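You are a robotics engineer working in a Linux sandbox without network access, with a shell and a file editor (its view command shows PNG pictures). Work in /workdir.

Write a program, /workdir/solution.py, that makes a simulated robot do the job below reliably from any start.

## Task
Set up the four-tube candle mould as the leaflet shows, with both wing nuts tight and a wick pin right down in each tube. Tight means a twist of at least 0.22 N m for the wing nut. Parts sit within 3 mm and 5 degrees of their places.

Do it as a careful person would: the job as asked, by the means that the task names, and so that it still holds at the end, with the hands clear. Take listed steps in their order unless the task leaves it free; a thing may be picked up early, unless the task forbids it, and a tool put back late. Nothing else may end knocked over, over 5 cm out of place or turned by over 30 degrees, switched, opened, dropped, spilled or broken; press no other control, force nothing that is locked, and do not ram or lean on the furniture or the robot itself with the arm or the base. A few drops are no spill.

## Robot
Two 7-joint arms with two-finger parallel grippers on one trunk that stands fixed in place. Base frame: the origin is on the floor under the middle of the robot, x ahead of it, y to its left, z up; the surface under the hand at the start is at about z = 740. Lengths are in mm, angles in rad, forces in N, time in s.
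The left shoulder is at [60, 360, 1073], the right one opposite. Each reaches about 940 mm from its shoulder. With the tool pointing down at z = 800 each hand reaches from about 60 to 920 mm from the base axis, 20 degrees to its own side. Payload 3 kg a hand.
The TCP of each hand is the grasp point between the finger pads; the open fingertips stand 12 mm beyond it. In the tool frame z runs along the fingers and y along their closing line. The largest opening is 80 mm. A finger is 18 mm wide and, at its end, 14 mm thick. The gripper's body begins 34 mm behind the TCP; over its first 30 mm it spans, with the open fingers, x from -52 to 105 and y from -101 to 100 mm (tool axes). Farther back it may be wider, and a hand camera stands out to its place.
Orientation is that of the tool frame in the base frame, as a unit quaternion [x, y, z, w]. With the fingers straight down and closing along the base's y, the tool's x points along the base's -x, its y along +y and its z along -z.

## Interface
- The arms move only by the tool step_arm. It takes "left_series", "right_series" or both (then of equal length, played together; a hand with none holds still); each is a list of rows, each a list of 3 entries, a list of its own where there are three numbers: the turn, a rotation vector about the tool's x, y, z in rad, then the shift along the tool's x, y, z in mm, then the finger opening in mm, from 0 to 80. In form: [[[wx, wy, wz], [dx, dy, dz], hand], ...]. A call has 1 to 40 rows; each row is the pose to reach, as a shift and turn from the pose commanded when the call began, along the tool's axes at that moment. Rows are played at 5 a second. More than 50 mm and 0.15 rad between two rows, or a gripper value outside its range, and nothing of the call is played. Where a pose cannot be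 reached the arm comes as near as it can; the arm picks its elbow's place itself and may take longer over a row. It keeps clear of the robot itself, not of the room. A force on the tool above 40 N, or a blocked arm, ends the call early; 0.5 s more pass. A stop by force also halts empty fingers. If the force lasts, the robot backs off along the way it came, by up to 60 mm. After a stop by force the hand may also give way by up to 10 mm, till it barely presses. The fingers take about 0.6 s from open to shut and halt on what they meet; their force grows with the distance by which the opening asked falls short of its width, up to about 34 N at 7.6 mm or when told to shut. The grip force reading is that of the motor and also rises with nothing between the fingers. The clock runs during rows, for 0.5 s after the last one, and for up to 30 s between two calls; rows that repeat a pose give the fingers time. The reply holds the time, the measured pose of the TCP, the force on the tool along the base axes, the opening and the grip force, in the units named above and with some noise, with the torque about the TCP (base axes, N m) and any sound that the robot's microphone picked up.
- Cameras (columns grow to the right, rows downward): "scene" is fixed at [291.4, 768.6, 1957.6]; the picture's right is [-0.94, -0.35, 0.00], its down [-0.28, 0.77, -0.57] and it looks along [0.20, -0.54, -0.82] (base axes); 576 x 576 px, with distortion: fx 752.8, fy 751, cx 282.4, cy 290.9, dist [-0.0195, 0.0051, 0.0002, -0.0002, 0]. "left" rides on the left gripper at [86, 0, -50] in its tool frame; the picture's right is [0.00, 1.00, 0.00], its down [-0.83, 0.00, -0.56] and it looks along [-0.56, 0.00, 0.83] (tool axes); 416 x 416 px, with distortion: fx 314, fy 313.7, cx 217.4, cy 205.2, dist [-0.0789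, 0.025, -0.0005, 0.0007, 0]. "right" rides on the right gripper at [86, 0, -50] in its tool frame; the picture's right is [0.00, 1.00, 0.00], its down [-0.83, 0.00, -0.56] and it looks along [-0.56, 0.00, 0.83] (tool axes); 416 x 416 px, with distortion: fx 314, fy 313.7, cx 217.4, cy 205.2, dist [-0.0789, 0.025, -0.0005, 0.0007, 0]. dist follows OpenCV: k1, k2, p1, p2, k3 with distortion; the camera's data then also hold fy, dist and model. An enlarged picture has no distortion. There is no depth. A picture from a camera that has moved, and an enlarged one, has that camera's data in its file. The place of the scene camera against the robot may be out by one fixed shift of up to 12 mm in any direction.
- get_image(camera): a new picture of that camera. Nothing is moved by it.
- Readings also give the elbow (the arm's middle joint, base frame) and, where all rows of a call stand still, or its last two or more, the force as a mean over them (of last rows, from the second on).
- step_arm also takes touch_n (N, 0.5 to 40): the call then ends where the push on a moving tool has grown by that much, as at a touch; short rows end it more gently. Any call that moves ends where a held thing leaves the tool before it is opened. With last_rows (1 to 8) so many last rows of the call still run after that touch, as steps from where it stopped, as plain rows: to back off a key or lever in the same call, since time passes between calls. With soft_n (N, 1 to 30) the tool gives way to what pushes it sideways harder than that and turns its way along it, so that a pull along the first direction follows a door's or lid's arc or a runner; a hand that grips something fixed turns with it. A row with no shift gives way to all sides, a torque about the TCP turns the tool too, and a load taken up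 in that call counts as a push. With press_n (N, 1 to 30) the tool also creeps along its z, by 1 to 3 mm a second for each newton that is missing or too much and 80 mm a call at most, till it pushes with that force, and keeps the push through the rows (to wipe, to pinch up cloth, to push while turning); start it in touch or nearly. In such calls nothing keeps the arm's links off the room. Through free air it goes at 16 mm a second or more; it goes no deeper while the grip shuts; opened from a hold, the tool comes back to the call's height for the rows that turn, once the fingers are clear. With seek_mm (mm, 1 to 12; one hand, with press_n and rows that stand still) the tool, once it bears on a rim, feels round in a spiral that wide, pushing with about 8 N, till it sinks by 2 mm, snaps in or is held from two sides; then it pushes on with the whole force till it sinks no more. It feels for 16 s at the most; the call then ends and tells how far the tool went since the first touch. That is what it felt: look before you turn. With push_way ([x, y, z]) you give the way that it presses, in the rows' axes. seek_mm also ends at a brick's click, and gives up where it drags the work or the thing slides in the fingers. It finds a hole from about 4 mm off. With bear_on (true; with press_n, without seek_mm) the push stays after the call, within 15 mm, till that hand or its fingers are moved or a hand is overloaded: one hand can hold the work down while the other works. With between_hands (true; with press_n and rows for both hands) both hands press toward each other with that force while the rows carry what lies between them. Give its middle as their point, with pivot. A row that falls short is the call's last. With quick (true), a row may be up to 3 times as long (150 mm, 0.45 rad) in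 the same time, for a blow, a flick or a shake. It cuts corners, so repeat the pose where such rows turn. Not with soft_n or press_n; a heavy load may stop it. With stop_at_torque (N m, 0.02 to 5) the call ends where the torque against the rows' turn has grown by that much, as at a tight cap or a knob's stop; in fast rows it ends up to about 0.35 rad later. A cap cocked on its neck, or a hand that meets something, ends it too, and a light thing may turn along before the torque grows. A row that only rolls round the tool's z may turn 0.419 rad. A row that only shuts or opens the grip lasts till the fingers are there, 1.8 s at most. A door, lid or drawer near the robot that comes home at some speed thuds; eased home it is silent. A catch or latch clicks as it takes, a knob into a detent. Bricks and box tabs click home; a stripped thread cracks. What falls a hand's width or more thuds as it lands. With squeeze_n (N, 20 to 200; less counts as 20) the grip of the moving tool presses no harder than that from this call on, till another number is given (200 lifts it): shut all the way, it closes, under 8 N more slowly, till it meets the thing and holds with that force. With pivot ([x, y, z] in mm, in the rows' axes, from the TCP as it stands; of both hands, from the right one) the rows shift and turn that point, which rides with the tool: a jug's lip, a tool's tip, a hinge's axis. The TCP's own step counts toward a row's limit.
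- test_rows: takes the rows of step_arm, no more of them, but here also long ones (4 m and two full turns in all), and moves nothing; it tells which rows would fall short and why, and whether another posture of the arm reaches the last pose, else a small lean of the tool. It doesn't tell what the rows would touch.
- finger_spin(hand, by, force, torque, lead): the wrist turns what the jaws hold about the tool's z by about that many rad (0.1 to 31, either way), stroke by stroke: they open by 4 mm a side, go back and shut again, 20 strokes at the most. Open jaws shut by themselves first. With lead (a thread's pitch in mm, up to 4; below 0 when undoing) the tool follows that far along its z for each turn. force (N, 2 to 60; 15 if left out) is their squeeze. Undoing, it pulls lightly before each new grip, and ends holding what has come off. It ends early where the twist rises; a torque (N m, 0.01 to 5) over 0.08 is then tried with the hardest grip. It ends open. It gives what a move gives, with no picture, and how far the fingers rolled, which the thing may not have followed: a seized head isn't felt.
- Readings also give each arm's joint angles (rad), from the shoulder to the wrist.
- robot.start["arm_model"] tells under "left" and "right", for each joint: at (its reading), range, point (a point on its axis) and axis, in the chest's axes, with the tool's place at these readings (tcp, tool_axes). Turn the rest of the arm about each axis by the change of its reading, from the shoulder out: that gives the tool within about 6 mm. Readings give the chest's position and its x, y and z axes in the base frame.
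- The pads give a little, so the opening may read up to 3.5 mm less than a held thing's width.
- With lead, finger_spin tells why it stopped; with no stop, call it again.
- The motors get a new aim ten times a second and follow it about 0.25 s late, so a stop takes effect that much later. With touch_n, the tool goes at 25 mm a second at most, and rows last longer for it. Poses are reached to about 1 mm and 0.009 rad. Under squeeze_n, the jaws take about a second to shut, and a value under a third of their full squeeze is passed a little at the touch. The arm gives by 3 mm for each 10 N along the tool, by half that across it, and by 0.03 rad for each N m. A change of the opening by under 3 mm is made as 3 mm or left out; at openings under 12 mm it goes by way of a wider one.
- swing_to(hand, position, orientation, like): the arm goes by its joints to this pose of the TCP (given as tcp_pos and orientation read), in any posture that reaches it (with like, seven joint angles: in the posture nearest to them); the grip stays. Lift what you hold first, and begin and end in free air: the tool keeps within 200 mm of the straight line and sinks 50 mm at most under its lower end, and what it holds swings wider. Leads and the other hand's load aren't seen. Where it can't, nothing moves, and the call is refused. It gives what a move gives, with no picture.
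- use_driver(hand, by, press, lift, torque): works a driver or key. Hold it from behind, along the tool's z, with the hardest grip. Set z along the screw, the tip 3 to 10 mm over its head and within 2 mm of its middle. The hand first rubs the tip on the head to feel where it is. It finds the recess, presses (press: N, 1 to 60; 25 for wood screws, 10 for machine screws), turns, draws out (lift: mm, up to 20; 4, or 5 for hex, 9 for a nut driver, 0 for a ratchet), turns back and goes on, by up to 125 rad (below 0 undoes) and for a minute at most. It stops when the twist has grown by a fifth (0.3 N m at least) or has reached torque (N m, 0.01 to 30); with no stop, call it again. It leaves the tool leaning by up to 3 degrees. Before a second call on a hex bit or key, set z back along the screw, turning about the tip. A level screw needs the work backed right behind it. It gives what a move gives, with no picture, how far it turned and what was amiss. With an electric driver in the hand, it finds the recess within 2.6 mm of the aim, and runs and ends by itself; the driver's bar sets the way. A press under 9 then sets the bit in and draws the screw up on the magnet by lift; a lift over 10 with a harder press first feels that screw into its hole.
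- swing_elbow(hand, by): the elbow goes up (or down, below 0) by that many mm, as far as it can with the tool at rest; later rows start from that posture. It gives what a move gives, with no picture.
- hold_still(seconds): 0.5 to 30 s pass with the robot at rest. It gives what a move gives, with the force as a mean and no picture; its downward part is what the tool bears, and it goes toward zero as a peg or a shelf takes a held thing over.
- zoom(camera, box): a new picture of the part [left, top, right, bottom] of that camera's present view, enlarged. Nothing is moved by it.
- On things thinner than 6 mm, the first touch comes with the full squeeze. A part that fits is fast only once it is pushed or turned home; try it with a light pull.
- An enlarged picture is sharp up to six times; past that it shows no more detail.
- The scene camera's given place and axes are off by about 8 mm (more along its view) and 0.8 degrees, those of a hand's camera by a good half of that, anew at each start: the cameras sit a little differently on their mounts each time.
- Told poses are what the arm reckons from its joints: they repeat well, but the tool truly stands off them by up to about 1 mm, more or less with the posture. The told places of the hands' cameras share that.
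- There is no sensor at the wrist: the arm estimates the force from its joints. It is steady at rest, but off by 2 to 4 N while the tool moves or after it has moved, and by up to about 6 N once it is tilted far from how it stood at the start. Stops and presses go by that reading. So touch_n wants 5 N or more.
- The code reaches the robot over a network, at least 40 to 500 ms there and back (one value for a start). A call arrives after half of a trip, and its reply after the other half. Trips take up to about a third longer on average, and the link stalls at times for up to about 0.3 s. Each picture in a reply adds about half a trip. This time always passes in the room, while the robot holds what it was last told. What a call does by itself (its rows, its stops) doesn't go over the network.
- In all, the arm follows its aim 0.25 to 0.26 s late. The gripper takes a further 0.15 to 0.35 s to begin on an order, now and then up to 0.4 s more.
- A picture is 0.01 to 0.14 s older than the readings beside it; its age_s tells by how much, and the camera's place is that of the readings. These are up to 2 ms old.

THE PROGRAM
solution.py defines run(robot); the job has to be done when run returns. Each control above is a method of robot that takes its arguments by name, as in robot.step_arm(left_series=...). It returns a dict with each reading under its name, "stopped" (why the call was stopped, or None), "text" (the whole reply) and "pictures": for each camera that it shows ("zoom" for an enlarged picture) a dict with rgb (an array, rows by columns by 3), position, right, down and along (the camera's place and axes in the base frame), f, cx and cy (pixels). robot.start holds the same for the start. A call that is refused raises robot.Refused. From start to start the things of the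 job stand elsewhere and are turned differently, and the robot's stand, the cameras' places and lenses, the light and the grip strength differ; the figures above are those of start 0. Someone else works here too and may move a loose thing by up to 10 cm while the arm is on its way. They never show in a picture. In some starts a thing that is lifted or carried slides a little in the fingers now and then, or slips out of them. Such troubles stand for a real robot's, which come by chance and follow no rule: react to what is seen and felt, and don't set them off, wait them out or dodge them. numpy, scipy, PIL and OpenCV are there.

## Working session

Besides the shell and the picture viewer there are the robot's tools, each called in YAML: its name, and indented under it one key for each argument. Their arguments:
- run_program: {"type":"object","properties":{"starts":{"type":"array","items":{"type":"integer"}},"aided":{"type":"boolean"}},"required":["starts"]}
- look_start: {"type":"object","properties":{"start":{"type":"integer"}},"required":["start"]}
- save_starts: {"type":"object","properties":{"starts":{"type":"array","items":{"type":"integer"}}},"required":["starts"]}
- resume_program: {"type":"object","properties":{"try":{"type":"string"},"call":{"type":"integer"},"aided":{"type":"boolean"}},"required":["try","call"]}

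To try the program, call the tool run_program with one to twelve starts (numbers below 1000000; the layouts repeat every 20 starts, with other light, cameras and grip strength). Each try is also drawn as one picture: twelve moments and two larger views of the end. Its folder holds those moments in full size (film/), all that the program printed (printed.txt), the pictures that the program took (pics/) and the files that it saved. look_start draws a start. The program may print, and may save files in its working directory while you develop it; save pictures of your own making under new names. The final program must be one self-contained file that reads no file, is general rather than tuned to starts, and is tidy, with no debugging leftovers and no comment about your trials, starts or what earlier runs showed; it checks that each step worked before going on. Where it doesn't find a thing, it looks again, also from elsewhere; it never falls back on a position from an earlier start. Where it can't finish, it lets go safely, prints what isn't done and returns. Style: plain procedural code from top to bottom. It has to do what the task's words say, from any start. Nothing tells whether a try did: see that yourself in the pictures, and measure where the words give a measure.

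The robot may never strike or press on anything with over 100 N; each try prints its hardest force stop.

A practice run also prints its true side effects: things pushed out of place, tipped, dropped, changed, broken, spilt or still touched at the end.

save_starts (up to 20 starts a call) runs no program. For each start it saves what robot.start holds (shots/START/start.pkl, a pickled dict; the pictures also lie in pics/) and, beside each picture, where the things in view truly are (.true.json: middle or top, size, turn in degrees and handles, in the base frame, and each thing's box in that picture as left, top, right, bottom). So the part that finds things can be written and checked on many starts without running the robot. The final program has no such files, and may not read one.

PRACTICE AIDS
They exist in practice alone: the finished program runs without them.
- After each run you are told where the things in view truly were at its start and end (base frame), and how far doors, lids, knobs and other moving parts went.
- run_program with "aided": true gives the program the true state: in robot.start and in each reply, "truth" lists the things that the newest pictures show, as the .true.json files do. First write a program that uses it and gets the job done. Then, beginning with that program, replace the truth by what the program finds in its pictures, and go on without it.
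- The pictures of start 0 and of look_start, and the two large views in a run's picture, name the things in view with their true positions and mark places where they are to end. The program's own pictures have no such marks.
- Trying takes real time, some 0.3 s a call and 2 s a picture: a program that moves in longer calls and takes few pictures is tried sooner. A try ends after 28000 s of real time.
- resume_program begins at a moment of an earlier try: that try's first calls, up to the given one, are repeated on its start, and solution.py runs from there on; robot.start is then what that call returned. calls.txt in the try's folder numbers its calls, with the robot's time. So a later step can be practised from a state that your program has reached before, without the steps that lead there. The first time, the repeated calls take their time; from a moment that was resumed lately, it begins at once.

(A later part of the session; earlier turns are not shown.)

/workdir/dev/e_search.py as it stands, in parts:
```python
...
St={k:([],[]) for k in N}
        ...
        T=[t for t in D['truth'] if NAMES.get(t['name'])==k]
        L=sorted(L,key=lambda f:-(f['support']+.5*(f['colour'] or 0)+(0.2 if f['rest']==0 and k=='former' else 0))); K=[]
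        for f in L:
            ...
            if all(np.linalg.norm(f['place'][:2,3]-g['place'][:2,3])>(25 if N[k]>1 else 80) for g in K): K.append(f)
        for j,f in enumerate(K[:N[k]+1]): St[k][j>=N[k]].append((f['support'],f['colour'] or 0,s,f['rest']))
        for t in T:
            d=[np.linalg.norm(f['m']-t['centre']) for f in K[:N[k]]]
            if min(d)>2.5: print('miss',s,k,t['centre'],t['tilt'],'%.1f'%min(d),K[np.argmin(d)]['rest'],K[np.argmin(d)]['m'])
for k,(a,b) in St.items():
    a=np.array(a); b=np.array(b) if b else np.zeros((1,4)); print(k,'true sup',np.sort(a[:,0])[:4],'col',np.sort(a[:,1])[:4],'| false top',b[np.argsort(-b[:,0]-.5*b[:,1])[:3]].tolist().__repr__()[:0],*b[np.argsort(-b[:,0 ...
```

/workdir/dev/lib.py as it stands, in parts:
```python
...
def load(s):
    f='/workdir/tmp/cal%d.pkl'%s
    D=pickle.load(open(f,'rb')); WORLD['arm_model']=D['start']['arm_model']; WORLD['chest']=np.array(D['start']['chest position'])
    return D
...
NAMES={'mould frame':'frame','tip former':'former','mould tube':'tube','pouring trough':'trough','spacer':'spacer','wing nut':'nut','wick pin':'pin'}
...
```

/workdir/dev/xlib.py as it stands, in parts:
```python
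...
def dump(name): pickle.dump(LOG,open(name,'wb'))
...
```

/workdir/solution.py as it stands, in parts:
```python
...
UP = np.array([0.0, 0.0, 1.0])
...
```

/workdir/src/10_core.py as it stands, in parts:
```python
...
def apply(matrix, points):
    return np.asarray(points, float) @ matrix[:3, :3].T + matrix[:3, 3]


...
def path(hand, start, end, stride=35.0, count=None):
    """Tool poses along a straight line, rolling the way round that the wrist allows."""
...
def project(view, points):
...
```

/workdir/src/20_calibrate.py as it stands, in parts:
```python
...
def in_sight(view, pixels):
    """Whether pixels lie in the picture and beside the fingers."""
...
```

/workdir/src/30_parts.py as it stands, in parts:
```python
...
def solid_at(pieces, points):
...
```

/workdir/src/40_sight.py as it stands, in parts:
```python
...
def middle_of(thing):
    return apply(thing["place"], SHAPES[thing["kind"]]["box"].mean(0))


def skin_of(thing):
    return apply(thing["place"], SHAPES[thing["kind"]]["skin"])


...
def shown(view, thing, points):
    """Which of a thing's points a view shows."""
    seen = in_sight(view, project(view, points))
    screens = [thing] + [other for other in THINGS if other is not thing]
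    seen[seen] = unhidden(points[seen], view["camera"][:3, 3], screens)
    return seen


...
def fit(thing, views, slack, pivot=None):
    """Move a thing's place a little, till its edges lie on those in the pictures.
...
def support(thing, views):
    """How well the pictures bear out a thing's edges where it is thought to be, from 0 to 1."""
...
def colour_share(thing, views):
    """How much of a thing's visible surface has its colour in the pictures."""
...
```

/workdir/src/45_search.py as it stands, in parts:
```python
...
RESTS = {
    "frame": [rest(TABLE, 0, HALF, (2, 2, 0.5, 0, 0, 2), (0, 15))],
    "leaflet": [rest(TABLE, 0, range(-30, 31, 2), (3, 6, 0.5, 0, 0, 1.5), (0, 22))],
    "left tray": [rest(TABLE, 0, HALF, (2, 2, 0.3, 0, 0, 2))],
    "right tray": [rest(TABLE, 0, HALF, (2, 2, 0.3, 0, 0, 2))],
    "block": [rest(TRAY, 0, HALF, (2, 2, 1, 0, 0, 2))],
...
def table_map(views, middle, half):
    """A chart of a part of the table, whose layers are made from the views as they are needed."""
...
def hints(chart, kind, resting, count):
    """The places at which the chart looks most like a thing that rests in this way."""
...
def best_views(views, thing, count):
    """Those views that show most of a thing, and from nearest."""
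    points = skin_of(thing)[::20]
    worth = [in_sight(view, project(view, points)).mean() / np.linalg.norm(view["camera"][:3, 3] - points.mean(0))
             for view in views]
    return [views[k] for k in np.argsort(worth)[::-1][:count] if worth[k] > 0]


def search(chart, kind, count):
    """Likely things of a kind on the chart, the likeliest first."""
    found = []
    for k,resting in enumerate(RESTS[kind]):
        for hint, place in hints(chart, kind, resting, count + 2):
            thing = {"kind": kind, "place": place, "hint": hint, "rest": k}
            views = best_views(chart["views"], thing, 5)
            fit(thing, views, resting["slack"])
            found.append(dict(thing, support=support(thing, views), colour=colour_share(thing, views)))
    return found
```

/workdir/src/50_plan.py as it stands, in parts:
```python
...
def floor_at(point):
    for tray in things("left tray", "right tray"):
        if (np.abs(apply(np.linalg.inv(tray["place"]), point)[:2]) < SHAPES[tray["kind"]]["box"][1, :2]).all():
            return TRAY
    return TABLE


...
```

```bash
cd /workdir && sleep 120; cat tmp/o1; sed -i "s/-(f\['support'\]+.5\*(f\['colour'\] or 0)+(0.2 if f\['rest'\]==0 and k=='former' else 0))/-(f['support']*f['hint'])/; s/St\[k\]\[j>=N\[k\]\].append((f\['support'\],f\['colour'\] or 0,s,f\['rest'\]))/St[k][j>=N[k]].append((f['support']*f['hint'],f['support'],f['colour'],s,f['rest']))/; s/min(d)>2.5/min(d)>3.2/" dev/e_search.py && python3 - <<'EOF'
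s=open('dev/e_search.py').read()
s=s[:s.index("for k,(a,b) in St")]+'''for k,(a,b) in St.items():
    a=np.array(sorted(a)); b=np.array(sorted(b)[::-1]); print(k,'true',*a[:2],'minsup %.2f mincol %.2f'%(a[:,1].min(),a[:,2].min()),'rests',np.bincount(a[:,4].astype(int)),'| false',*b[:3])
'''
open('dev/e_search.py','w').write(s)
EOF
while pgrep -f t_search >/dev/null; do sleep 5; done; python3 dev/e_search.py
```

```text
miss 0 former [427.0, 377.0, 759.0] 0 7.9 2 [427.53 376.88 751.08]
miss 0 pin [782.0, -234.0, 744.0] 88 3.3 1 [ 780.83 -234.23  747.03]
miss 1 former [425.0, 425.0, 759.0] 0 7.6 2 [426.63 423.94 751.67]
miss 1 former [496.0, 483.0, 759.0] 0 7.8 2 [496.77 480.85 751.52]
miss 1 pin [552.0, -305.0, 826.0] 1 3.5 0 [ 553.34 -301.77  826.49]
miss 2 former [343.0, 325.0, 759.0] 0 8.1 2 [343.67 325.05 750.92]
miss 2 former [327.0, 218.0, 759.0] 0 8.6 2 [327.67 218.45 750.39]
miss 3 former [479.0, 352.0, 759.0] 0 8.1 2 [478.97 351.3  750.94]
miss 4 former [333.0, 373.0, 759.0] 0 8.1 2 [334.15 372.42 751.01]
miss 4 former [394.0, 411.0, 759.0] 0 8.5 2 [394.51 409.72 750.63]
miss 5 former [343.0, 375.0, 759.0] 0 7.6 2 [344.66 374.8  751.58]
miss 5 former [323.0, 294.0, 759.0] 0 8.5 2 [325.48 294.69 750.87]
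miss 6 former [339.0, 363.0, 759.0] 0 7.9 2 [341.07 362.72 751.42]
miss 7 former [393.0, 425.0, 759.0] 0 7.3 2 [394.05 424.07 751.85]
miss 7 former [393.0, 340.0, 759.0] 0 8.2 2 [393.44 339.66 750.85]
miss 7 former [511.0, 403.0, 759.0] 0 7.1 2 [510.64 402.18 751.96]
miss 8 former [343.0, 375.0, 759.0] 0 7.9 2 [345.86 374.26 751.66]
miss 9 former [441.0, 388.0, 759.0] 0 7.0 2 [440.53 388.54 751.99]
miss 9 former [527.0, 388.0, 759.0] 0 7.0 2 [525.57 388.16 752.15]
miss 10 former [343.0, 325.0, 759.0] 0 8.2 2 [344.66 324.91 751.01]
miss 10 former [343.0, 240.0, 759.0] 0 8.8 2 [344.31 240.15 750.31]
miss 10 former [405.0, 367.0, 759.0] 0 9.3 2 [405.82 366.36 749.8 ]
miss 11 former [380.0, 415.0, 759.0] 0 7.8 2 [381.22 413.7  751.36]
miss 12 former [483.0, 426.0, 759.0] 0 6.1 2 [482.21 424.75 753.12]
miss 12 former [580.0, 484.0, 759.0] 0 6.6 2 [578.58 481.72 753.  ]
miss 12 former [573.0, 352.0, 759.0] 0 6.5 2 [571.43 351.91 752.71]
miss 12 tube [627.0, 349.0, 799.0] 0 4.3 0 [629.92 349.25 795.84]
miss 12 pin [842.0, -258.0, 744.0] 88 3.6 1 [ 840.69 -259.14  747.13]
miss 13 former [424.0, 444.0, 759.0] 0 7.9 2 [425.34 442.71 751.32]
miss 13 former [427.0, 359.0, 759.0] 0 9.0 2 [428.25 358.39 750.12]
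miss 13 former [495.0, 461.0, 759.0] 0 7.7 2 [495.79 459.25 751.57]
miss 13 former [499.0, 390.0, 759.0] 0 7.4 2 [499.54 389.09 751.69]
miss 13 pin [834.0, -235.0, 744.0] 88 3.9 1 [ 832.61 -235.03  747.62]
miss 14 former [343.0, 425.0, 759.0] 0 7.3 2 [343.9  424.54 751.73]
miss 15 former [325.0, 320.0, 759.0] 0 7.9 2 [326.03 320.05 751.19]
miss 15 former [337.0, 236.0, 759.0] 0 8.6 2 [337.21 236.16 750.45]
miss 15 former [392.0, 375.0, 759.0] 0 8.5 2 [392.56 374.25 750.56]
miss 16 former [393.0, 375.0, 759.0] 0 8.0 2 [393.2  374.59 751.03]
miss 17 former [470.0, 368.0, 759.0] 0 7.3 2 [470.99 367.84 751.75]
miss 18 former [376.0, 418.0, 759.0] 0 7.7 2 [378.25 417.96 751.68]
miss 18 former [444.0, 423.0, 759.0] 0 7.8 2 [445.34 422.41 751.37]
miss 19 former [454.0, 404.0, 759.0] 0 7.3 2 [453.73 403.5  751.71]
miss 19 former [516.0, 425.0, 759.0] 0 7.3 2 [514.89 424.64 751.78]
frame true [0.18 0.64 0.75 9.   0.  ] [0.18 0.64 0.8  5.   0.  ] minsup 0.63 mincol 0.71 rests [20] | false
leaflet true [ 0.25  0.92  0.79 11.    0.  ] [ 0.34  0.95  0.76 13.    0.  ] minsup 0.92 mincol 0.73 rests [20] | false [ 0.13  0.46  0.5  19.    0.  ] [0.13 0.59 0.8  3.   0.  ] [0.12 0.52 0.74 2.   0.  ]
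block true [0.27 0.82 0.39 4.   0.  ] [0.29 0.84 0.47 1.   0.  ] minsup 0.81 mincol 0.38 rests [20] | false [ 0.06  0.45  0.34 15.    0.  ] [ 0.03  0.42  0.35 12.    0.  ] [ 0.02  0.31  0.32 19.    0.  ]
trough true [0.34 0.77 0.5  1.   0.  ] [0.37 0.81 0.4  0.   0.  ] minsup 0.75 mincol 0.40 rests [20] | false
former true [0.25 0.62 0.92 1.   0.  ] [0.27 0.65 0.67 5.   0.  ] minsup 0.62 mincol 0.67 rests [42  0 38] | false [ 0.    0.29  0.03 16.    0.  ] [ 0.    0.31  0.06 17.    2.  ] [0.   0.24 0.11 9.   0.  ]
tube true [ 0.13  0.55  0.72 12.    0.  ] [ 0.25  0.59  0.65 13.    0.  ] minsup 0.55 mincol 0.37 rests [80] | false [ 0.3   0.71  0.99 18.    1.  ] [0.29 0.73 0.99 6.   1.  ] [0.29 0.73 0.99 7.   1.  ]
spacer true [ 0.29  0.76  0.5  14.    0.  ] [ 0.36  0.8   0.45 11.    0.  ] minsup 0.76 mincol 0.33 rests [40] | false [0.26 0.67 0.33 3.   1.  ] [0.26 0.56 0.57 8.   1.  ] [0.26 0.5  0.91 6.   1.  ]
nut true [0.07 0.47 0.36 6.   0.  ] [ 0.07  0.48  0.4  10.    0.  ] minsup 0.46 mincol 0.31 rests [30 10] | false [ 0.04  0.43  0.21 19.    1.  ] [ 0.04  0.39  0.26 15.    1.  ] [ 0.04  0.33  0.33 10.    1.  ]
pin true [0.04 0.57 0.52 3.   0.  ] [ 0.04  0.6   0.53 10.    0.  ] minsup 0.50 mincol 0.32 rests [64 15  1] | false [0.03 0.46 0.19 3.   1.  ] [ 0.03  0.33  0.4  16.    1.  ] [ 0.03  0.52  0.19 15.    2.  ]
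left tray true [0.14 0.63 0.5  1.   0.  ] [ 0.14  0.65  0.61 14.    0.  ] minsup 0.63 mincol 0.31 rests [20] | false
right tray true [0.13 0.69 0.4  5.   0.  ] [ 0.14  0.66  0.4  19.    0.  ] minsup 0.66 mincol 0.28 rests [20] | false [0.03 0.39 0.38 2.   0.  ]
```

```bash
cd /workdir && python3 - <<'EOF'
s=open('src/45_search.py').read()
a=s.index('def search(')
s=s[:a]+'''def overlap(thing, other):
    """Whether two things would take up the same room."""
    points = apply(np.linalg.inv(other["place"]), skin_of(thing)[::3])
    low, high = SHAPES[other["kind"]]["box"]
    if thing["kind"] == other["kind"]:
        return np.linalg.norm(skin_of(thing).mean(0) - skin_of(other).mean(0)) < 0.8 * (high - low).min() + 6
    points = points[((points > low) & (points < high)).all(1)]
    sunk = solid_at(SHAPES[other["kind"]]["pieces"], points + 2.5 * UP)
    return sunk.sum() > 0.02 * len(SHAPES[thing["kind"]]["skin"])


def search(chart, kind, count):
    """Add up to so many things of a kind that the chart shows to the known ones, and return them."""
    likely, chosen = [], []
    for resting in RESTS[kind]:
        for hint, place in hints(chart, kind, resting, count + 3):
            thing = {"kind": kind, "place": place}
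            views = best_views(chart["views"], thing, 5)
            fit(thing, views, resting["slack"])
            edges, sunk = support(thing, views), floor_at(middle_of(thing)) - skin_of(thing)[:, 2].min()
            possible = kind not in HOLDS or sunk < (8 if kind == "pin" else 4) and not any(
                overlap(thing, other) for other in THINGS if (kind, other["kind"]) != ("pin", "block"))
            if possible and edges > 0.4 and colour_share(thing, views) > 0.24:
                likely.append((hint * edges, edges, thing))
        chosen = []
        for _, edges, thing in sorted(likely, key=lambda entry: -entry[0]):
            if len(chosen) < count and not any(overlap(thing, other) for _, other in chosen):
                chosen.append((edges, thing))
        if len(chosen) == count and min(edges for edges, _ in chosen) > 0.53:
            break
    THINGS.extend(thing for _, thing in chosen)
    return [thing for _, thing in chosen]
'''
open('src/45_search.py','w').write(s)
s=open('src/40_sight.py').read()
s=s.replace('''    seen = in_sight(view, project(view, points))
    screens''','''    seen = in_sight(view, project(view, points))
    screens''')
open('src/40_sight.py','w').write(s)
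EOF
cat > dev/t_search.py <<'EOF'
import sys; sys.path.insert(0,'dev')
from lib import *
from multiprocessing import Pool
cv2.setNumThreads(1)
N=dict(frame=1,leaflet=1,block=1,trough=1,former=4,tube=4,spacer=2,nut=2,pin=4); N['left tray']=N['right tray']=1
def one(s):
    D=load(s); V=D['views']; t=time.time(); o=[]
    THINGS.clear(); search(table_map(V[2:4]+V[10:],(760,0),(150,330)),'leaflet',1)
    ch={'l':table_map(V[0::2],(560,330),(300,240)),'r':table_map(V[1::2],(600,-290),(340,260)),'m':table_map(V[2:4]+V[10:],(560,30),(200,260))}
    for kind,c in (('frame','m'),('left tray','l'),('right tray','r'),('tube','l'),('former','l'),('block','r'),('trough','r'),('pin','r'),('spacer','r'),('nut','r')):
        F=search(ch[c],kind,N[kind])
        if len(F)<N[kind]: o.append('few '+kind)
        for u in D['truth']:
            if NAMES.get(u['name'])==kind:
                d=min([np.linalg.norm(middle_of(f)-u['centre']) for f in F]+[999])
                if d>4: o.append('%s %.1f'%(kind,d))
    pickle.dump(THINGS,open('tmp/things%d.pkl'%s,'wb')); print(s,'%.0fs'%(time.time()-t),o,flush=True)
with Pool(2) as p: p.map(one,eval(sys.argv[1]),1)
EOF
export OMP_NUM_THREADS=1 OPENBLAS_NUM_THREADS=1; timeout 570 python3 dev/t_search.py "range(20)"
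```

```text
0 56s []
1 57s []
2 53s []
3 61s []
4 47s []
5 48s []
6 52s []
7 54s []
8 52s []
9 53s []
10 52s []
11 52s []
12 54s ['tube 4.3']
13 59s []
14 51s []
15 51s []
16 62s []
17 59s []
18 45s []
19 53s []
```

```bash
cd /workdir && ls -la . src dev && cat src/10_core.py src/15_hand.py
```

```text
.:
total 76
drwxr-xr-x  9 agent agent  4096 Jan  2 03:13 .
drwxr-xr-x 22 root  root   4096 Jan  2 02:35 ..
drwxr-xr-x  2 agent agent  4096 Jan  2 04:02 dev
-rw-r--r--  1 agent agent 28523 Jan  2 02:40 layouts.txt
drwxr-xr-x  2 agent agent  4096 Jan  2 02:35 pics
drwxr-xr-x 26 agent agent  4096 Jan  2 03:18 runs
drwxr-xr-x 22 agent agent  4096 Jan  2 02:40 shots
-rw-r--r--  1 agent agent 11986 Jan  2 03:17 solution.py
drwxr-xr-x  2 agent agent  4096 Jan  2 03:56 src
drwxr-xr-x  3 agent agent  4096 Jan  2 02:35 start0
drwxr-xr-x  2 agent agent  4096 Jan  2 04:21 tmp

dev:
total 56
drwxr-xr-x 2 agent agent 4096 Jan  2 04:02 .
drwxr-xr-x 9 agent agent 4096 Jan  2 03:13 ..
-rw-r--r-- 1 agent agent  483 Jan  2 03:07 ba0.py
-rw-r--r-- 1 agent agent 4646 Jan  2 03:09 ba1.py
-rw-r--r-- 1 agent agent 2296 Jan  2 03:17 collect.py
-rw-r--r-- 1 agent agent 1215 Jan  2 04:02 e_search.py
-rw-r--r-- 1 agent agent 3160 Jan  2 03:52 lib.py
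-rw-r--r-- 1 agent agent 2928 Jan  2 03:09 meas.py
-rw-r--r-- 1 agent agent  851 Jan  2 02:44 mont.py
-rw-r--r-- 1 agent agent 3497 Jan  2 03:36 shapefit.py
-rw-r--r-- 1 agent agent  396 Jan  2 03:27 t_cal.py
-rw-r--r-- 1 agent agent 1126 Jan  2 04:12 t_search.py
-rw-r--r-- 1 agent agent 2884 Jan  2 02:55 xlib.py

src:
total 68
drwxr-xr-x 2 agent agent 4096 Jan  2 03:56 .
drwxr-xr-x 9 agent agent 4096 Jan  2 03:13 ..
-rw-r--r-- 1 agent agent 9878 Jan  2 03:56 10_core.py
-rw-r--r-- 1 agent agent  537 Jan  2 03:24 15_hand.py
-rw-r--r-- 1 agent agent 4305 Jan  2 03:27 20_calibrate.py
-rw-r--r-- 1 agent agent 7795 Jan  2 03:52 30_parts.py
-rw-r--r-- 1 agent agent 7521 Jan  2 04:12 40_sight.py
-rw-r--r-- 1 agent agent 8034 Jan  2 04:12 45_search.py
-rw-r--r-- 1 agent agent 9299 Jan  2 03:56 50_plan.py
import cv2
import numpy as np
from scipy.optimize import least_squares
from scipy.spatial.transform import Rotation

HANDS = ("left", "right")
SIDE = {"left": 1.0, "right": -1.0}
UP = np.array([0.0, 0.0, 1.0])
TABLE = 740.0
TRAY = TABLE + 4.0

ARM = {hand: {"grip": 80.0, "mount": np.zeros(6), "held": None} for hand in HANDS}
WORLD = {}
THINGS = []
HAND_SKINS = {}


class Trouble(Exception):
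    """A step did not work out."""


# ---------------------------------------------------------------- geometry

def turn(axis, degrees):
    return Rotation.from_rotvec(np.radians(degrees) * np.asarray(axis, float)).as_matrix()


def rot_z(degrees):
    return turn(UP, degrees)


def pose(position, rotation=np.eye(3)):
    matrix = np.eye(4)
    matrix[:3, :3], matrix[:3, 3] = rotation, position
    return matrix


def apply(matrix, points):
    return np.asarray(points, float) @ matrix[:3, :3].T + matrix[:3, 3]


def shifted(matrix, offset):
    return pose(matrix[:3, 3] + offset, matrix[:3, :3])


def unit(vectors):
    return vectors / (np.linalg.norm(vectors, axis=-1, keepdims=True) + 1e-12)


def heading(vector):
    return np.degrees(np.arctan2(vector[1], vector[0]))


def wrap(degrees, period=360.0):
    return (degrees + period / 2) % period - period / 2


def tool_down(yaw, pitch=0.0):
    """Fingers down; a positive pitch lifts the camera and points the fingers to its side."""
    return rot_z(yaw) @ np.diag([-1.0, 1.0, -1.0]) @ turn([0, 1, 0], pitch)


def tool_yaw(hand, matrix):
    """The yaw of a tool pose, counted within the span that the wrist can roll through."""
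    middle = heading(matrix[:3, 3] - [60, 360 * SIDE[hand], 0]) - 45 * SIDE[hand]
    return middle + wrap(heading(matrix[:3, 1]) - 90 - middle)


# ---------------------------------------------------------------- arms

def forward(hand, angles):
    """The tool's pose, and each joint's axis and a point on it, at these joint angles."""
    model = WORLD["arm_model"][hand]
    turns = Rotation.from_rotvec(unit(np.array(model["axis"])) * (angles - model["at"])[:, None]).as_matrix()
    chain, axes, points = pose(WORLD["chest"]), [], []
    for axis, point, rotation in zip(model["axis"], model["point"], turns):
        axes.append(chain[:3, :3] @ axis)
        points.append(apply(chain, point))
        chain = chain @ pose(point - rotation @ point, rotation)
    return chain @ pose(model["tcp"], np.array(model["tool_axes"]).T), np.array(axes), np.array(points)


def posture(hand, target, near=None):
    """Elbow-up joint angles for a tool pose, clear of the joint limits; None if there are none."""
    limits = np.array(WORLD["arm_model"][hand]["range"]) + [0.08, -0.08]
    limits[2], limits[3, 0] = (-0.8, 0.8), 0.6
    azimuth = heading(target[:3, 3] - [60, 360 * SIDE[hand], 0])
    roll = SIDE[hand] * (tool_yaw(hand, target) - azimuth)
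    angles = np.array([-SIDE[hand] * np.radians(azimuth), 0.3, 0, 2.0, 0, 0.8, np.radians(roll)]) if near is None else near
    for _ in range(40):
        tool, axes, points = forward(hand, angles)
        error = np.r_[(target[:3, 3] - tool[:3, 3]) / 300,
                      Rotation.from_matrix(target[:3, :3] @ tool[:3, :3].T).as_rotvec()]
        if np.linalg.norm(error) < 0.003:
            return angles
        jacobian = np.c_[np.cross(axes, tool[:3, 3] - points) / 300, axes].T * [1, 1, 0.4, 1, 1, 1, 1]
        step = jacobian.T @ np.linalg.solve(jacobian @ jacobian.T + 0.003 * np.eye(6), error)
        step *= np.array([1, 1, 0.4, 1, 1, 1, 1]) * min(1.0, 0.5 / np.abs(step).max())
        angles = np.clip(angles + step, limits[:, 0], limits[:, 1])
    return None


def note(reply):
    """Keep the readings of a reply."""
    for hand in HANDS:
        rotation = Rotation.from_quat(reply[hand + "_orientation"]).as_matrix()
        ARM[hand].update(pose=pose(reply[hand + "_tcp_pos"], rotation),
                         opening=reply[hand + "_opening"],
                         force=np.array(reply[hand + "_wrist_force"]),
                         moment=np.array(reply[hand + "_moment"]),
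                         angles=np.array(reply[hand + "_joint angles"]))
        if ARM[hand]["held"]:
            ARM[hand]["held"]["place"] = ARM[hand]["pose"] @ ARM[hand]["hold"]
    return reply


def path(hand, start, end, stride=35.0, count=None):
    """Tool poses along a straight line, rolling the way round that the wrist allows."""
    yaws = tool_yaw(hand, start), tool_yaw(hand, end)
    first, last = rot_z(-yaws[0]) @ start[:3, :3], rot_z(-yaws[1]) @ end[:3, :3]
    lean = Rotation.from_matrix(last @ first.T).as_rotvec()
    shift = end[:3, 3] - start[:3, 3]
    angle = np.radians(abs(yaws[1] - yaws[0])) + np.linalg.norm(lean)
    count = count or int(np.ceil(max(1e-6, np.linalg.norm(shift) / stride, angle / 0.13)))
    return [pose(start[:3, 3] + share * shift,
                 rot_z(yaws[0] + share * (yaws[1] - yaws[0])) @ Rotation.from_rotvec(share * lean).as_matrix() @ first)
            for share in np.arange(1, count + 1) / count]


def play(robot, paths, **options):
    """Play a list of tool poses for one hand or both, and return why it stopped, if it did."""
    length = max(len(poses) for poses in paths.values())
    bases = {hand: ARM[hand]["pose"] for hand in paths}
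    done = 0
    while done < length:
        series, count = {}, min(40, length - done)
        for hand, poses in paths.items():
            steps = [np.linalg.inv(bases[hand]) @ poses[min(k, len(poses) - 1)] for k in range(done, done + count)]
            turns = [Rotation.from_matrix(step[:3, :3]).as_rotvec() for step in steps]
            series[hand] = [[w.tolist(), step[:3, 3].tolist(), float(ARM[hand]["grip"])] for w, step in zip(turns, steps)]
            count = min([count] + [k + 1 for k, w in enumerate(turns) if np.linalg.norm(w) > 2.9])
        reply = note(robot.step_arm(**{hand + "_series": rows[:count] for hand, rows in series.items()}, **options))
        if reply["stopped"]:
            return reply["stopped"]
        done += count
        bases = {hand: poses[min(done, len(poses)) - 1] for hand, poses in paths.items()}
    return None


def move(robot, hand, *targets, stride=35.0, rest=1, **options):
    """Go through the given tool poses in straight lines."""
    poses, start = [], ARM[hand]["pose"]
    for target in targets:
        poses += path(hand, start, target, stride)
        start = target
    return play(robot, {hand: poses + poses[-1:] * rest}, **options)


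def miss(hand, target):
    """How far the tool is from a pose, in mm and in degrees."""
    step = np.linalg.inv(target) @ ARM[hand]["pose"]
    return np.linalg.norm(step[:3, 3]), np.degrees(Rotation.from_matrix(step[:3, :3]).magnitude())


# ---------------------------------------------------------------- cameras

def view_of(hand, picture):
    """A picture together with the place of its camera, as told."""
    left, _, right = np.linalg.svd(np.array([picture["right"], picture["down"], picture["along"]]).T)
    return {"hand": hand, "rgb": np.asarray(picture["rgb"]), "told": pose(picture["position"], left @ right),
            "focal": np.array([picture["f"], picture.get("fy", picture["f"])]),
            "centre": np.array([picture["cx"], picture["cy"]]) - 0.5,
            "dist": np.array(picture.get("dist", np.zeros(5)), float),
            "tool": ARM[hand]["pose"], "opening": ARM[hand]["opening"]}


def mounted(view, mount):
    """The view with its camera's true place: mount is a shift in mm and a turn in 1/300 rad."""
    return dict(view, camera=view["told"] @ pose(mount[:3], Rotation.from_rotvec(mount[3:] / 300).as_matrix()))


def project(view, points):
    local = (np.asarray(points, float) - view["camera"][:3, 3]) @ view["camera"][:3, :3]
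    depth = np.maximum(local[..., 2], 1e-3)
    x, y = np.clip(local[..., 0] / depth, -1.5, 1.5), np.clip(local[..., 1] / depth, -1.5, 1.5)
    k1, k2, p1, p2, k3 = view["dist"]
    r2 = x * x + y * y
    scale = 1 + r2 * (k1 + r2 * (k2 + r2 * k3))
    bent = np.stack([x * scale + 2 * p1 * x * y + p2 * (r2 + 2 * x * x),
                     y * scale + p1 * (r2 + 2 * y * y) + 2 * p2 * x * y], -1)
    return view["centre"] + view["focal"] * bent


def rays(view, pixels):
    flat = (np.asarray(pixels, float).reshape(-1, 1, 2) - view["centre"]) / view["focal"]
    flat = cv2.undistortPoints(flat, np.eye(3), view["dist"]).reshape(-1, 2)
    return unit(np.c_[flat, np.ones(len(flat))] @ view["camera"][:3, :3].T)


def picture(robot, hand):
    return mounted(view_of(hand, robot.get_image(camera=hand)["pictures"][hand]), ARM[hand]["mount"])


def close_up(robot, hand, points, margin=12.0):
    """An enlarged picture that takes in these points, as far as the camera sees them."""
    lens = ARM[hand]["lens"]
    now = mounted(dict(lens, told=ARM[hand]["pose"] @ np.linalg.inv(lens["tool"]) @ lens["told"]), ARM[hand]["mount"])
    size = lens["rgb"].shape[0]
    pixels = np.clip(project(now, points).reshape(-1, 2), 0, size)
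    half = np.clip(np.ptp(pixels, axis=0).max() / 2 + margin, size / 12, size / 2)
    middle = np.clip((pixels.min(0) + pixels.max(0)) / 2, half, size - half)
    reply = robot.zoom(camera=hand, box=[int(round(v)) for v in np.r_[middle - half, middle + half]])
    return mounted(view_of(hand, reply["pictures"]["zoom"]), ARM[hand]["mount"])


def aim(point, distance, yaw, pitch):
    """The tool pose from which the hand's camera looks at a point."""
    rotation = tool_down(yaw, pitch)
    return pose(np.asarray(point, float) - rotation @ (np.array([86, 0, -50]) + distance * np.array([-0.5625, 0, 0.8268])),
                rotation)


def wake(robot):
    WORLD["arm_model"] = robot.start["arm_model"]
    WORLD["chest"] = np.array(robot.start["chest position"])
    note(robot.start)
    for hand in HANDS:
        ARM[hand]["lens"] = view_of(hand, robot.start["pictures"][hand])



def hand_boxes(opening):
    """Boxes in the tool frame that hold the hand: four for the fingers, then the rest."""
    inner = opening / 2
    spans = [((-9, inner, -9), (9, inner + 14, 12)), ((-9, -inner - 14, -9), (9, -inner, 12)),
             ((-11, inner, -36), (11, inner + 27, -9)), ((-11, -inner - 27, -36), (11, -inner, -9)),
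             ((-22, -103, -102), (22, 103, -34)), ((-53, -19, -80), (-20, 19, -38)),
             ((74, -17, -78), (110, 17, -38)), ((20, -12, -90), (80, 12, -55))]
    return np.array(spans, float)
```

```bash
cd /workdir && cat src/20_calibrate.py src/30_parts.py
```

```text
# ---------------------------------------------------------------- where each camera sits on its hand

def in_sight(view, pixels):
    """Whether pixels lie in the picture and beside the fingers."""
    size = view["rgb"].shape[0]
    free = np.ones((size, size), np.uint8)
    for low, high in hand_boxes(view["opening"])[:4]:
        corners = np.stack(np.meshgrid(*np.array([low - 1.0, high + 1.0]).T), -1).reshape(-1, 3)
        outline = cv2.convexHull(project(view, apply(view["tool"], corners)).astype(np.int32))
        cv2.fillConvexPoly(free, outline, 0)
    free[[0, 1, -2, -1]] = free[:, [0, 1, -2, -1]] = 0
    index = np.clip(np.rint(pixels), 0, size - 1).astype(int)
    return free[index[..., 1], index[..., 0]] > 0


def flattened(view, image, xs, ys, height):
    """An image as it would look from straight above if all lay at one height, and where it is seen."""
    points = np.stack(np.broadcast_arrays(xs[None, :], ys[:, None], height), -1)
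    pixels = project(view, points).astype(np.float32)
    return cv2.remap(image, pixels[..., 0], pixels[..., 1], cv2.INTER_LINEAR), in_sight(view, pixels)


def follow_specks(views, middle, reach):
    """The pixels at which small features near the table show in each view; NaN where they do not."""
    xs, ys, half = middle[0] + np.arange(-280, 280), middle[1] + np.arange(-280, 280), 10
    maps, seen = [], []
    for view in views:
        grey, valid = flattened(view, np.sqrt(view["rgb"].mean(-1, dtype=np.float32)), xs, ys, TRAY)
        maps.append(cv2.GaussianBlur(grey, (0, 0), 1.0) - cv2.GaussianBlur(grey, (0, 0), 5.0))
        inner = cv2.erode(valid.astype(np.uint8), np.ones((25, 25), np.uint8))
        seen.append(inner * np.pad(np.ones((480, 480), np.uint8), 40))
    tracks = []
    for column, row in cv2.goodFeaturesToTrack(np.clip(maps[0], -0.4, 0.4), 500, 0.02, 12, mask=seen[0],
                                               blockSize=7).reshape(-1, 2).astype(int):
        patch = maps[0][row - half:row + half + 1, column - half:column + half + 1]
        track = np.full((len(views), 2), np.nan)
        for k, view in enumerate(views):
            wide = half + reach
            match = cv2.matchTemplate(maps[k][row - wide:row + wide + 1, column - wide:column + wide + 1], patch,
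                                      cv2.TM_CCOEFF_NORMED)
            _, best, _, (i, j) = cv2.minMaxLoc(match)
            if not seen[k][row, column] or best < 0.85 or min(i, j) == 0 or max(i, j) == 2 * reach:
                continue
            peak = match[j - 1:j + 2, i - 1:i + 2]
            skew = (peak[2, 2] + peak[0, 0] - peak[0, 2] - peak[2, 0]) / 4
            bend = np.array([[np.diff(peak[1], 2)[0], skew], [skew, np.diff(peak[:, 1], 2)[0]]])
            if np.linalg.eigvalsh(bend)[1] < -0.04:
                fine = np.linalg.solve(bend, [(peak[1, 0] - peak[1, 2]) / 2, (peak[0, 1] - peak[2, 1]) / 2])
                track[k] = project(view, [xs[column] + i - reach + fine[0], ys[row] + j - reach + fine[1], TRAY])
        if np.isfinite(track[:, 0]).sum() >= 3:
            tracks.append(track)
    return np.array(tracks)


def speck_errors(mount, views, tracks):
    """How far, in pixels, the rays to each speck miss the point that lies nearest to them all."""
    views = [mounted(view, mount) for view in views]
    seen = np.isfinite(tracks[..., 0])
    ways = np.stack([rays(view, np.nan_to_num(tracks[:, k], nan=200.0)) for k, view in enumerate(views)], 1)
    across = (np.eye(3) - ways[..., None] * ways[..., None, :]) * seen[..., None, None]
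    eyes = np.array([view["camera"][:3, 3] for view in views])
    points = np.linalg.solve(across.sum(1), np.einsum("ijkl,jl->ik", across, eyes)[..., None])[..., 0]
    return (np.stack([project(view, points) for view in views], 1) - tracks)[seen].ravel()


def calibrate(views, middle):
    """The camera's offset on its mount, from specks that several views share."""
    mount = np.zeros(6)
    for reach in (22, 5, 3):
        tracks = follow_specks([mounted(view, mount) for view in views], middle, reach)
        if len(tracks) < 12:
            raise Trouble("the hand's camera shows too little to tell how it is mounted")
        mount = least_squares(speck_errors, mount, loss="cauchy", f_scale=0.3, args=(views, tracks)).x
    return mount


# ---------------------------------------------------------------- the shapes of the things

def lathe(profile, colour, x=0.0):
    """A turned piece: a polygon of (radius, height) round an upright axis. Colour None cuts it out."""
    return {"outline": np.array(profile, float), "colour": colour, "place": pose([x, 0, 0]), "span": None}


def rod(radius, low, high, colour, x=0.0):
    return lathe([(0, low), (radius, low), (radius, high), (0, high)], colour, x)


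def plate(xs, ys, span, colour, corner=0.0):
    """A level rectangle with rounded corners, between two heights."""
    outline = []
    for k, (i, j) in enumerate(((1, 1), (0, 1), (0, 0), (1, 0))):
        angles = np.radians(90 * k + np.linspace(0, 90, 4 if corner else 1))
        centre = np.array([xs[i] + corner * (1 - 2 * i), ys[j] + corner * (1 - 2 * j)])
        outline += list(centre + corner * np.c_[np.cos(angles), np.sin(angles)])
    return {"outline": np.array(outline), "colour": colour, "place": np.eye(4), "span": span}


def fin(outline, thickness, colour):
    """An upright polygon of (x, height)."""
    return {"outline": np.array(outline, float), "colour": colour, "place": pose([0, 0, 0], turn([1, 0, 0], 90)),
            "span": (-thickness / 2, thickness / 2)}


def within(outline, u, v):
    odd = np.zeros(np.shape(u), bool)
    for (u0, v0), (u1, v1) in zip(outline, np.roll(outline, -1, 0)):
        if v0 != v1:
            odd ^= ((v0 > v) != (v1 > v)) & (u < u0 + (v - v0) * (u1 - u0) / (v1 - v0))
    return odd


def solid_at(pieces, points):
    solid = np.zeros(points.shape[:-1], bool)
    for piece in pieces:
        x, y, z = np.moveaxis(apply(np.linalg.inv(piece["place"]), points), -1, 0)
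        if piece["span"] is None:
            inside = within(piece["outline"], np.hypot(x, y), z)
        else:
            inside = within(piece["outline"], x, y) & (z > piece["span"][0]) & (z < piece["span"][1])
        solid = solid | inside if piece["colour"] else solid & ~inside
    return solid


def along_outline(outline, spacing):
    """Points along a polygon, and its direction at each."""
    points, ways = [], []
    for start, end in zip(outline, np.roll(outline, -1, 0)):
        count = int(np.ceil(np.linalg.norm(end - start) / spacing))
        points += [start + (end - start) * (k + 0.5) / count for k in range(count)]
        ways += [unit(end - start)] * count
    return np.array(points), np.array(ways)


def ring(radius, height, spacing):
    count = max(int(2 * np.pi * radius / spacing), 10)
    angles = 2 * np.pi * np.arange(count) / count
    return (np.c_[radius * np.cos(angles), radius * np.sin(angles), np.full(count, height)],
            np.c_[-np.sin(angles), np.cos(angles), np.zeros(count)])


def piece_edges(piece, spacing, eye=None):
    """Points on a piece's edges with their directions; with an eye, also on its round sides' outlines."""
    outline, place = piece["outline"], piece["place"]
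    if piece["span"] is None:
        curves = [ring(radius, height, spacing) for radius, height in outline if radius > 0]
        for (radius, low), (other, high) in zip(outline, np.roll(outline, -1, 0)):
            if eye is not None and piece["colour"] and radius == other > 0 and high > low:
                gaze = eye[:2] - place[:2, 3]
                heights = np.arange(low + spacing / 2, high, spacing)
                for side in (-1, 1):
                    angle = np.radians(heading(gaze)) + side * np.arccos(min(radius / (np.hypot(*gaze) + 1e-6), 1))
                    line = heights[:, None] * UP + radius * np.array([np.cos(angle), np.sin(angle), 0])
                    curves.append((line, 0 * line + UP))
    else:
        points, ways = along_outline(outline, spacing)
        curves = [(np.c_[points, np.full(len(points), level)], np.c_[ways, np.zeros(len(ways))])
                  for level in piece["span"]]
    points, ways = (np.concatenate(column) for column in zip(*curves))
    return apply(place, points), ways @ place[:3, :3].T


def piece_skin(piece, spacing):
    """Points spread over a piece's surface."""
    rim, _ = along_outline(piece["outline"], spacing)
    if piece["span"] is None:
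        points = [ring(radius, height, spacing)[0] for radius, height in rim if radius > 0]
    else:
        low, high = piece["span"]
        grid = np.stack(np.meshgrid(*(np.arange(a + spacing / 2, b, spacing) for a, b in zip(rim.min(0), rim.max(0)))), -1)
        face = grid[within(piece["outline"], grid[..., 0], grid[..., 1])]
        points = [np.c_[face, np.full(len(face), level)] for level in (low, high)]
        points += [np.c_[rim, np.full(len(rim), level)] for level in np.linspace(low, high, int((high - low) / spacing) + 2)]
    return apply(piece["place"], np.concatenate(points))


def shape(pieces, spacing):
    """A thing's pieces, with points on its surface, the colour at each, and a box round it."""
    cuts = [dict(piece, colour="any") for piece in pieces if not piece["colour"]]
    skins = [(piece_skin(piece, 1.5 * spacing), piece["colour"]) for piece in pieces if piece["colour"]]
    skin = np.concatenate([points for points, _ in skins])
    colours = np.concatenate([[colour] * len(points) for points, colour in skins])
    kept = ~solid_at(cuts, skin - 0.01 * UP) & ~solid_at(cuts, skin + 0.01 * UP)
    corners = np.concatenate([piece_edges(piece, 1.0)[0] for piece in pieces])
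    return {"pieces": pieces, "spacing": spacing, "skin": skin[kept], "colours": colours[kept],
            "box": np.array([corners.min(0), corners.max(0)])}


SLOTS = (-78.0, -26.0, 26.0, 78.0)
STUDS = (-125.0, 125.0)
WING = np.array([(7.5, 2), (16, 5), (20.6, 12.7), (20.6, 20.4), (17, 23), (12.6, 20.6), (6.5, 12)])

SHAPES = {
    "frame": shape(
        [plate((-140, 140), (-42.5, 42.5), (0, 14), "green", 7)]
        + [lathe([(0, 8), (20.5, 8), (20.5, 12), (21.9, 14), (0, 14)], None, x) for x in SLOTS]
        + [lathe([(0, 14), (7, 14), (7, 128), (4, 128), (4, 161.8), (2.9, 162.8), (0, 162.8)], "any", x) for x in STUDS],
        3.0),
    "former": shape(
        [lathe([(1.9, 0), (20, 0), (20, 18), (14.65, 18), (14.65, 27), (12.85, 30), (11.8, 30), (1.9, 18)], "red")], 1.8),
    "tube": shape([lathe([(14.95, 0), (17, 0), (17, 110), (14.95, 110)], "steel")], 2.0),
    "trough": shape(
        [plate((-138, 138), (-28, 28), (0, 9.2), "grey", 7), plate((-107, 107), (-28, 28), (9.2, 24.6), "grey"),
         plate((-104, 104), (-25, 25), (9.2, 24.6), None)]
        + [lathe([(0, 0), (17.4, 0), (17.4, 6.5), (14.4, 6.5), (14.4, 8), (15.4, 9.2), (0, 9.2)], None, x) for x in SLOTS]
        + [lathe([(0, 0), (4.8, 0), (4.8, 8), (5.8, 9.2), (0, 9.2)], None, x) for x in STUDS], 3.0),
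    "spacer": shape([lathe([(5.6, 0), (9, 0), (9, 17), (5.6, 17), (4.5, 15.9), (4.5, 1.1)], "white")], 1.2),
    "nut": shape([lathe([(4.3, 0), (8, 0), (8, 12), (4.3, 12)], "brass"),
                  fin(WING, 3.8, "brass"), fin(WING * [-1, 1], 3.8, "brass")], 1.2),
    "pin": shape([lathe([(0, 3.4), (6.5, 3.4), (6.5, 29), (5, 31.5), (0, 31.5)], "dark"), rod(1.5, -121.5, -3.5, "any"),
                  plate((-18.8, 18.8), (-2.5, 2.5), (0, 3.4), "brass"),
                  fin([(-11, -3.5), (11, -3.5), (14, 0), (-14, 0)], 5, "brass")], 1.5),
    "block": shape([plate((-112.5, 112.5), (-23, 23), (0, 44), "wood", 4)], 4.0),
    "left tray": shape([plate((-150, 150), (-125, 125), (0, 12), "teal", 19),
                        plate((-145, 145), (-120, 120), (4, 12), None, 14)], 4.0),
    "right tray": shape([plate((-160, 160), (-125, 125), (0, 12), "teal", 19),
                         plate((-155, 155), (-120, 120), (4, 12), None, 14)], 4.0),
    "leaflet": shape([dict(plate((0, 305), (-210, 210), (-1, 0), "white"), place=pose([0, 0, 4], turn([0, 1, 0], -60)))],
                     6.0),
}
```

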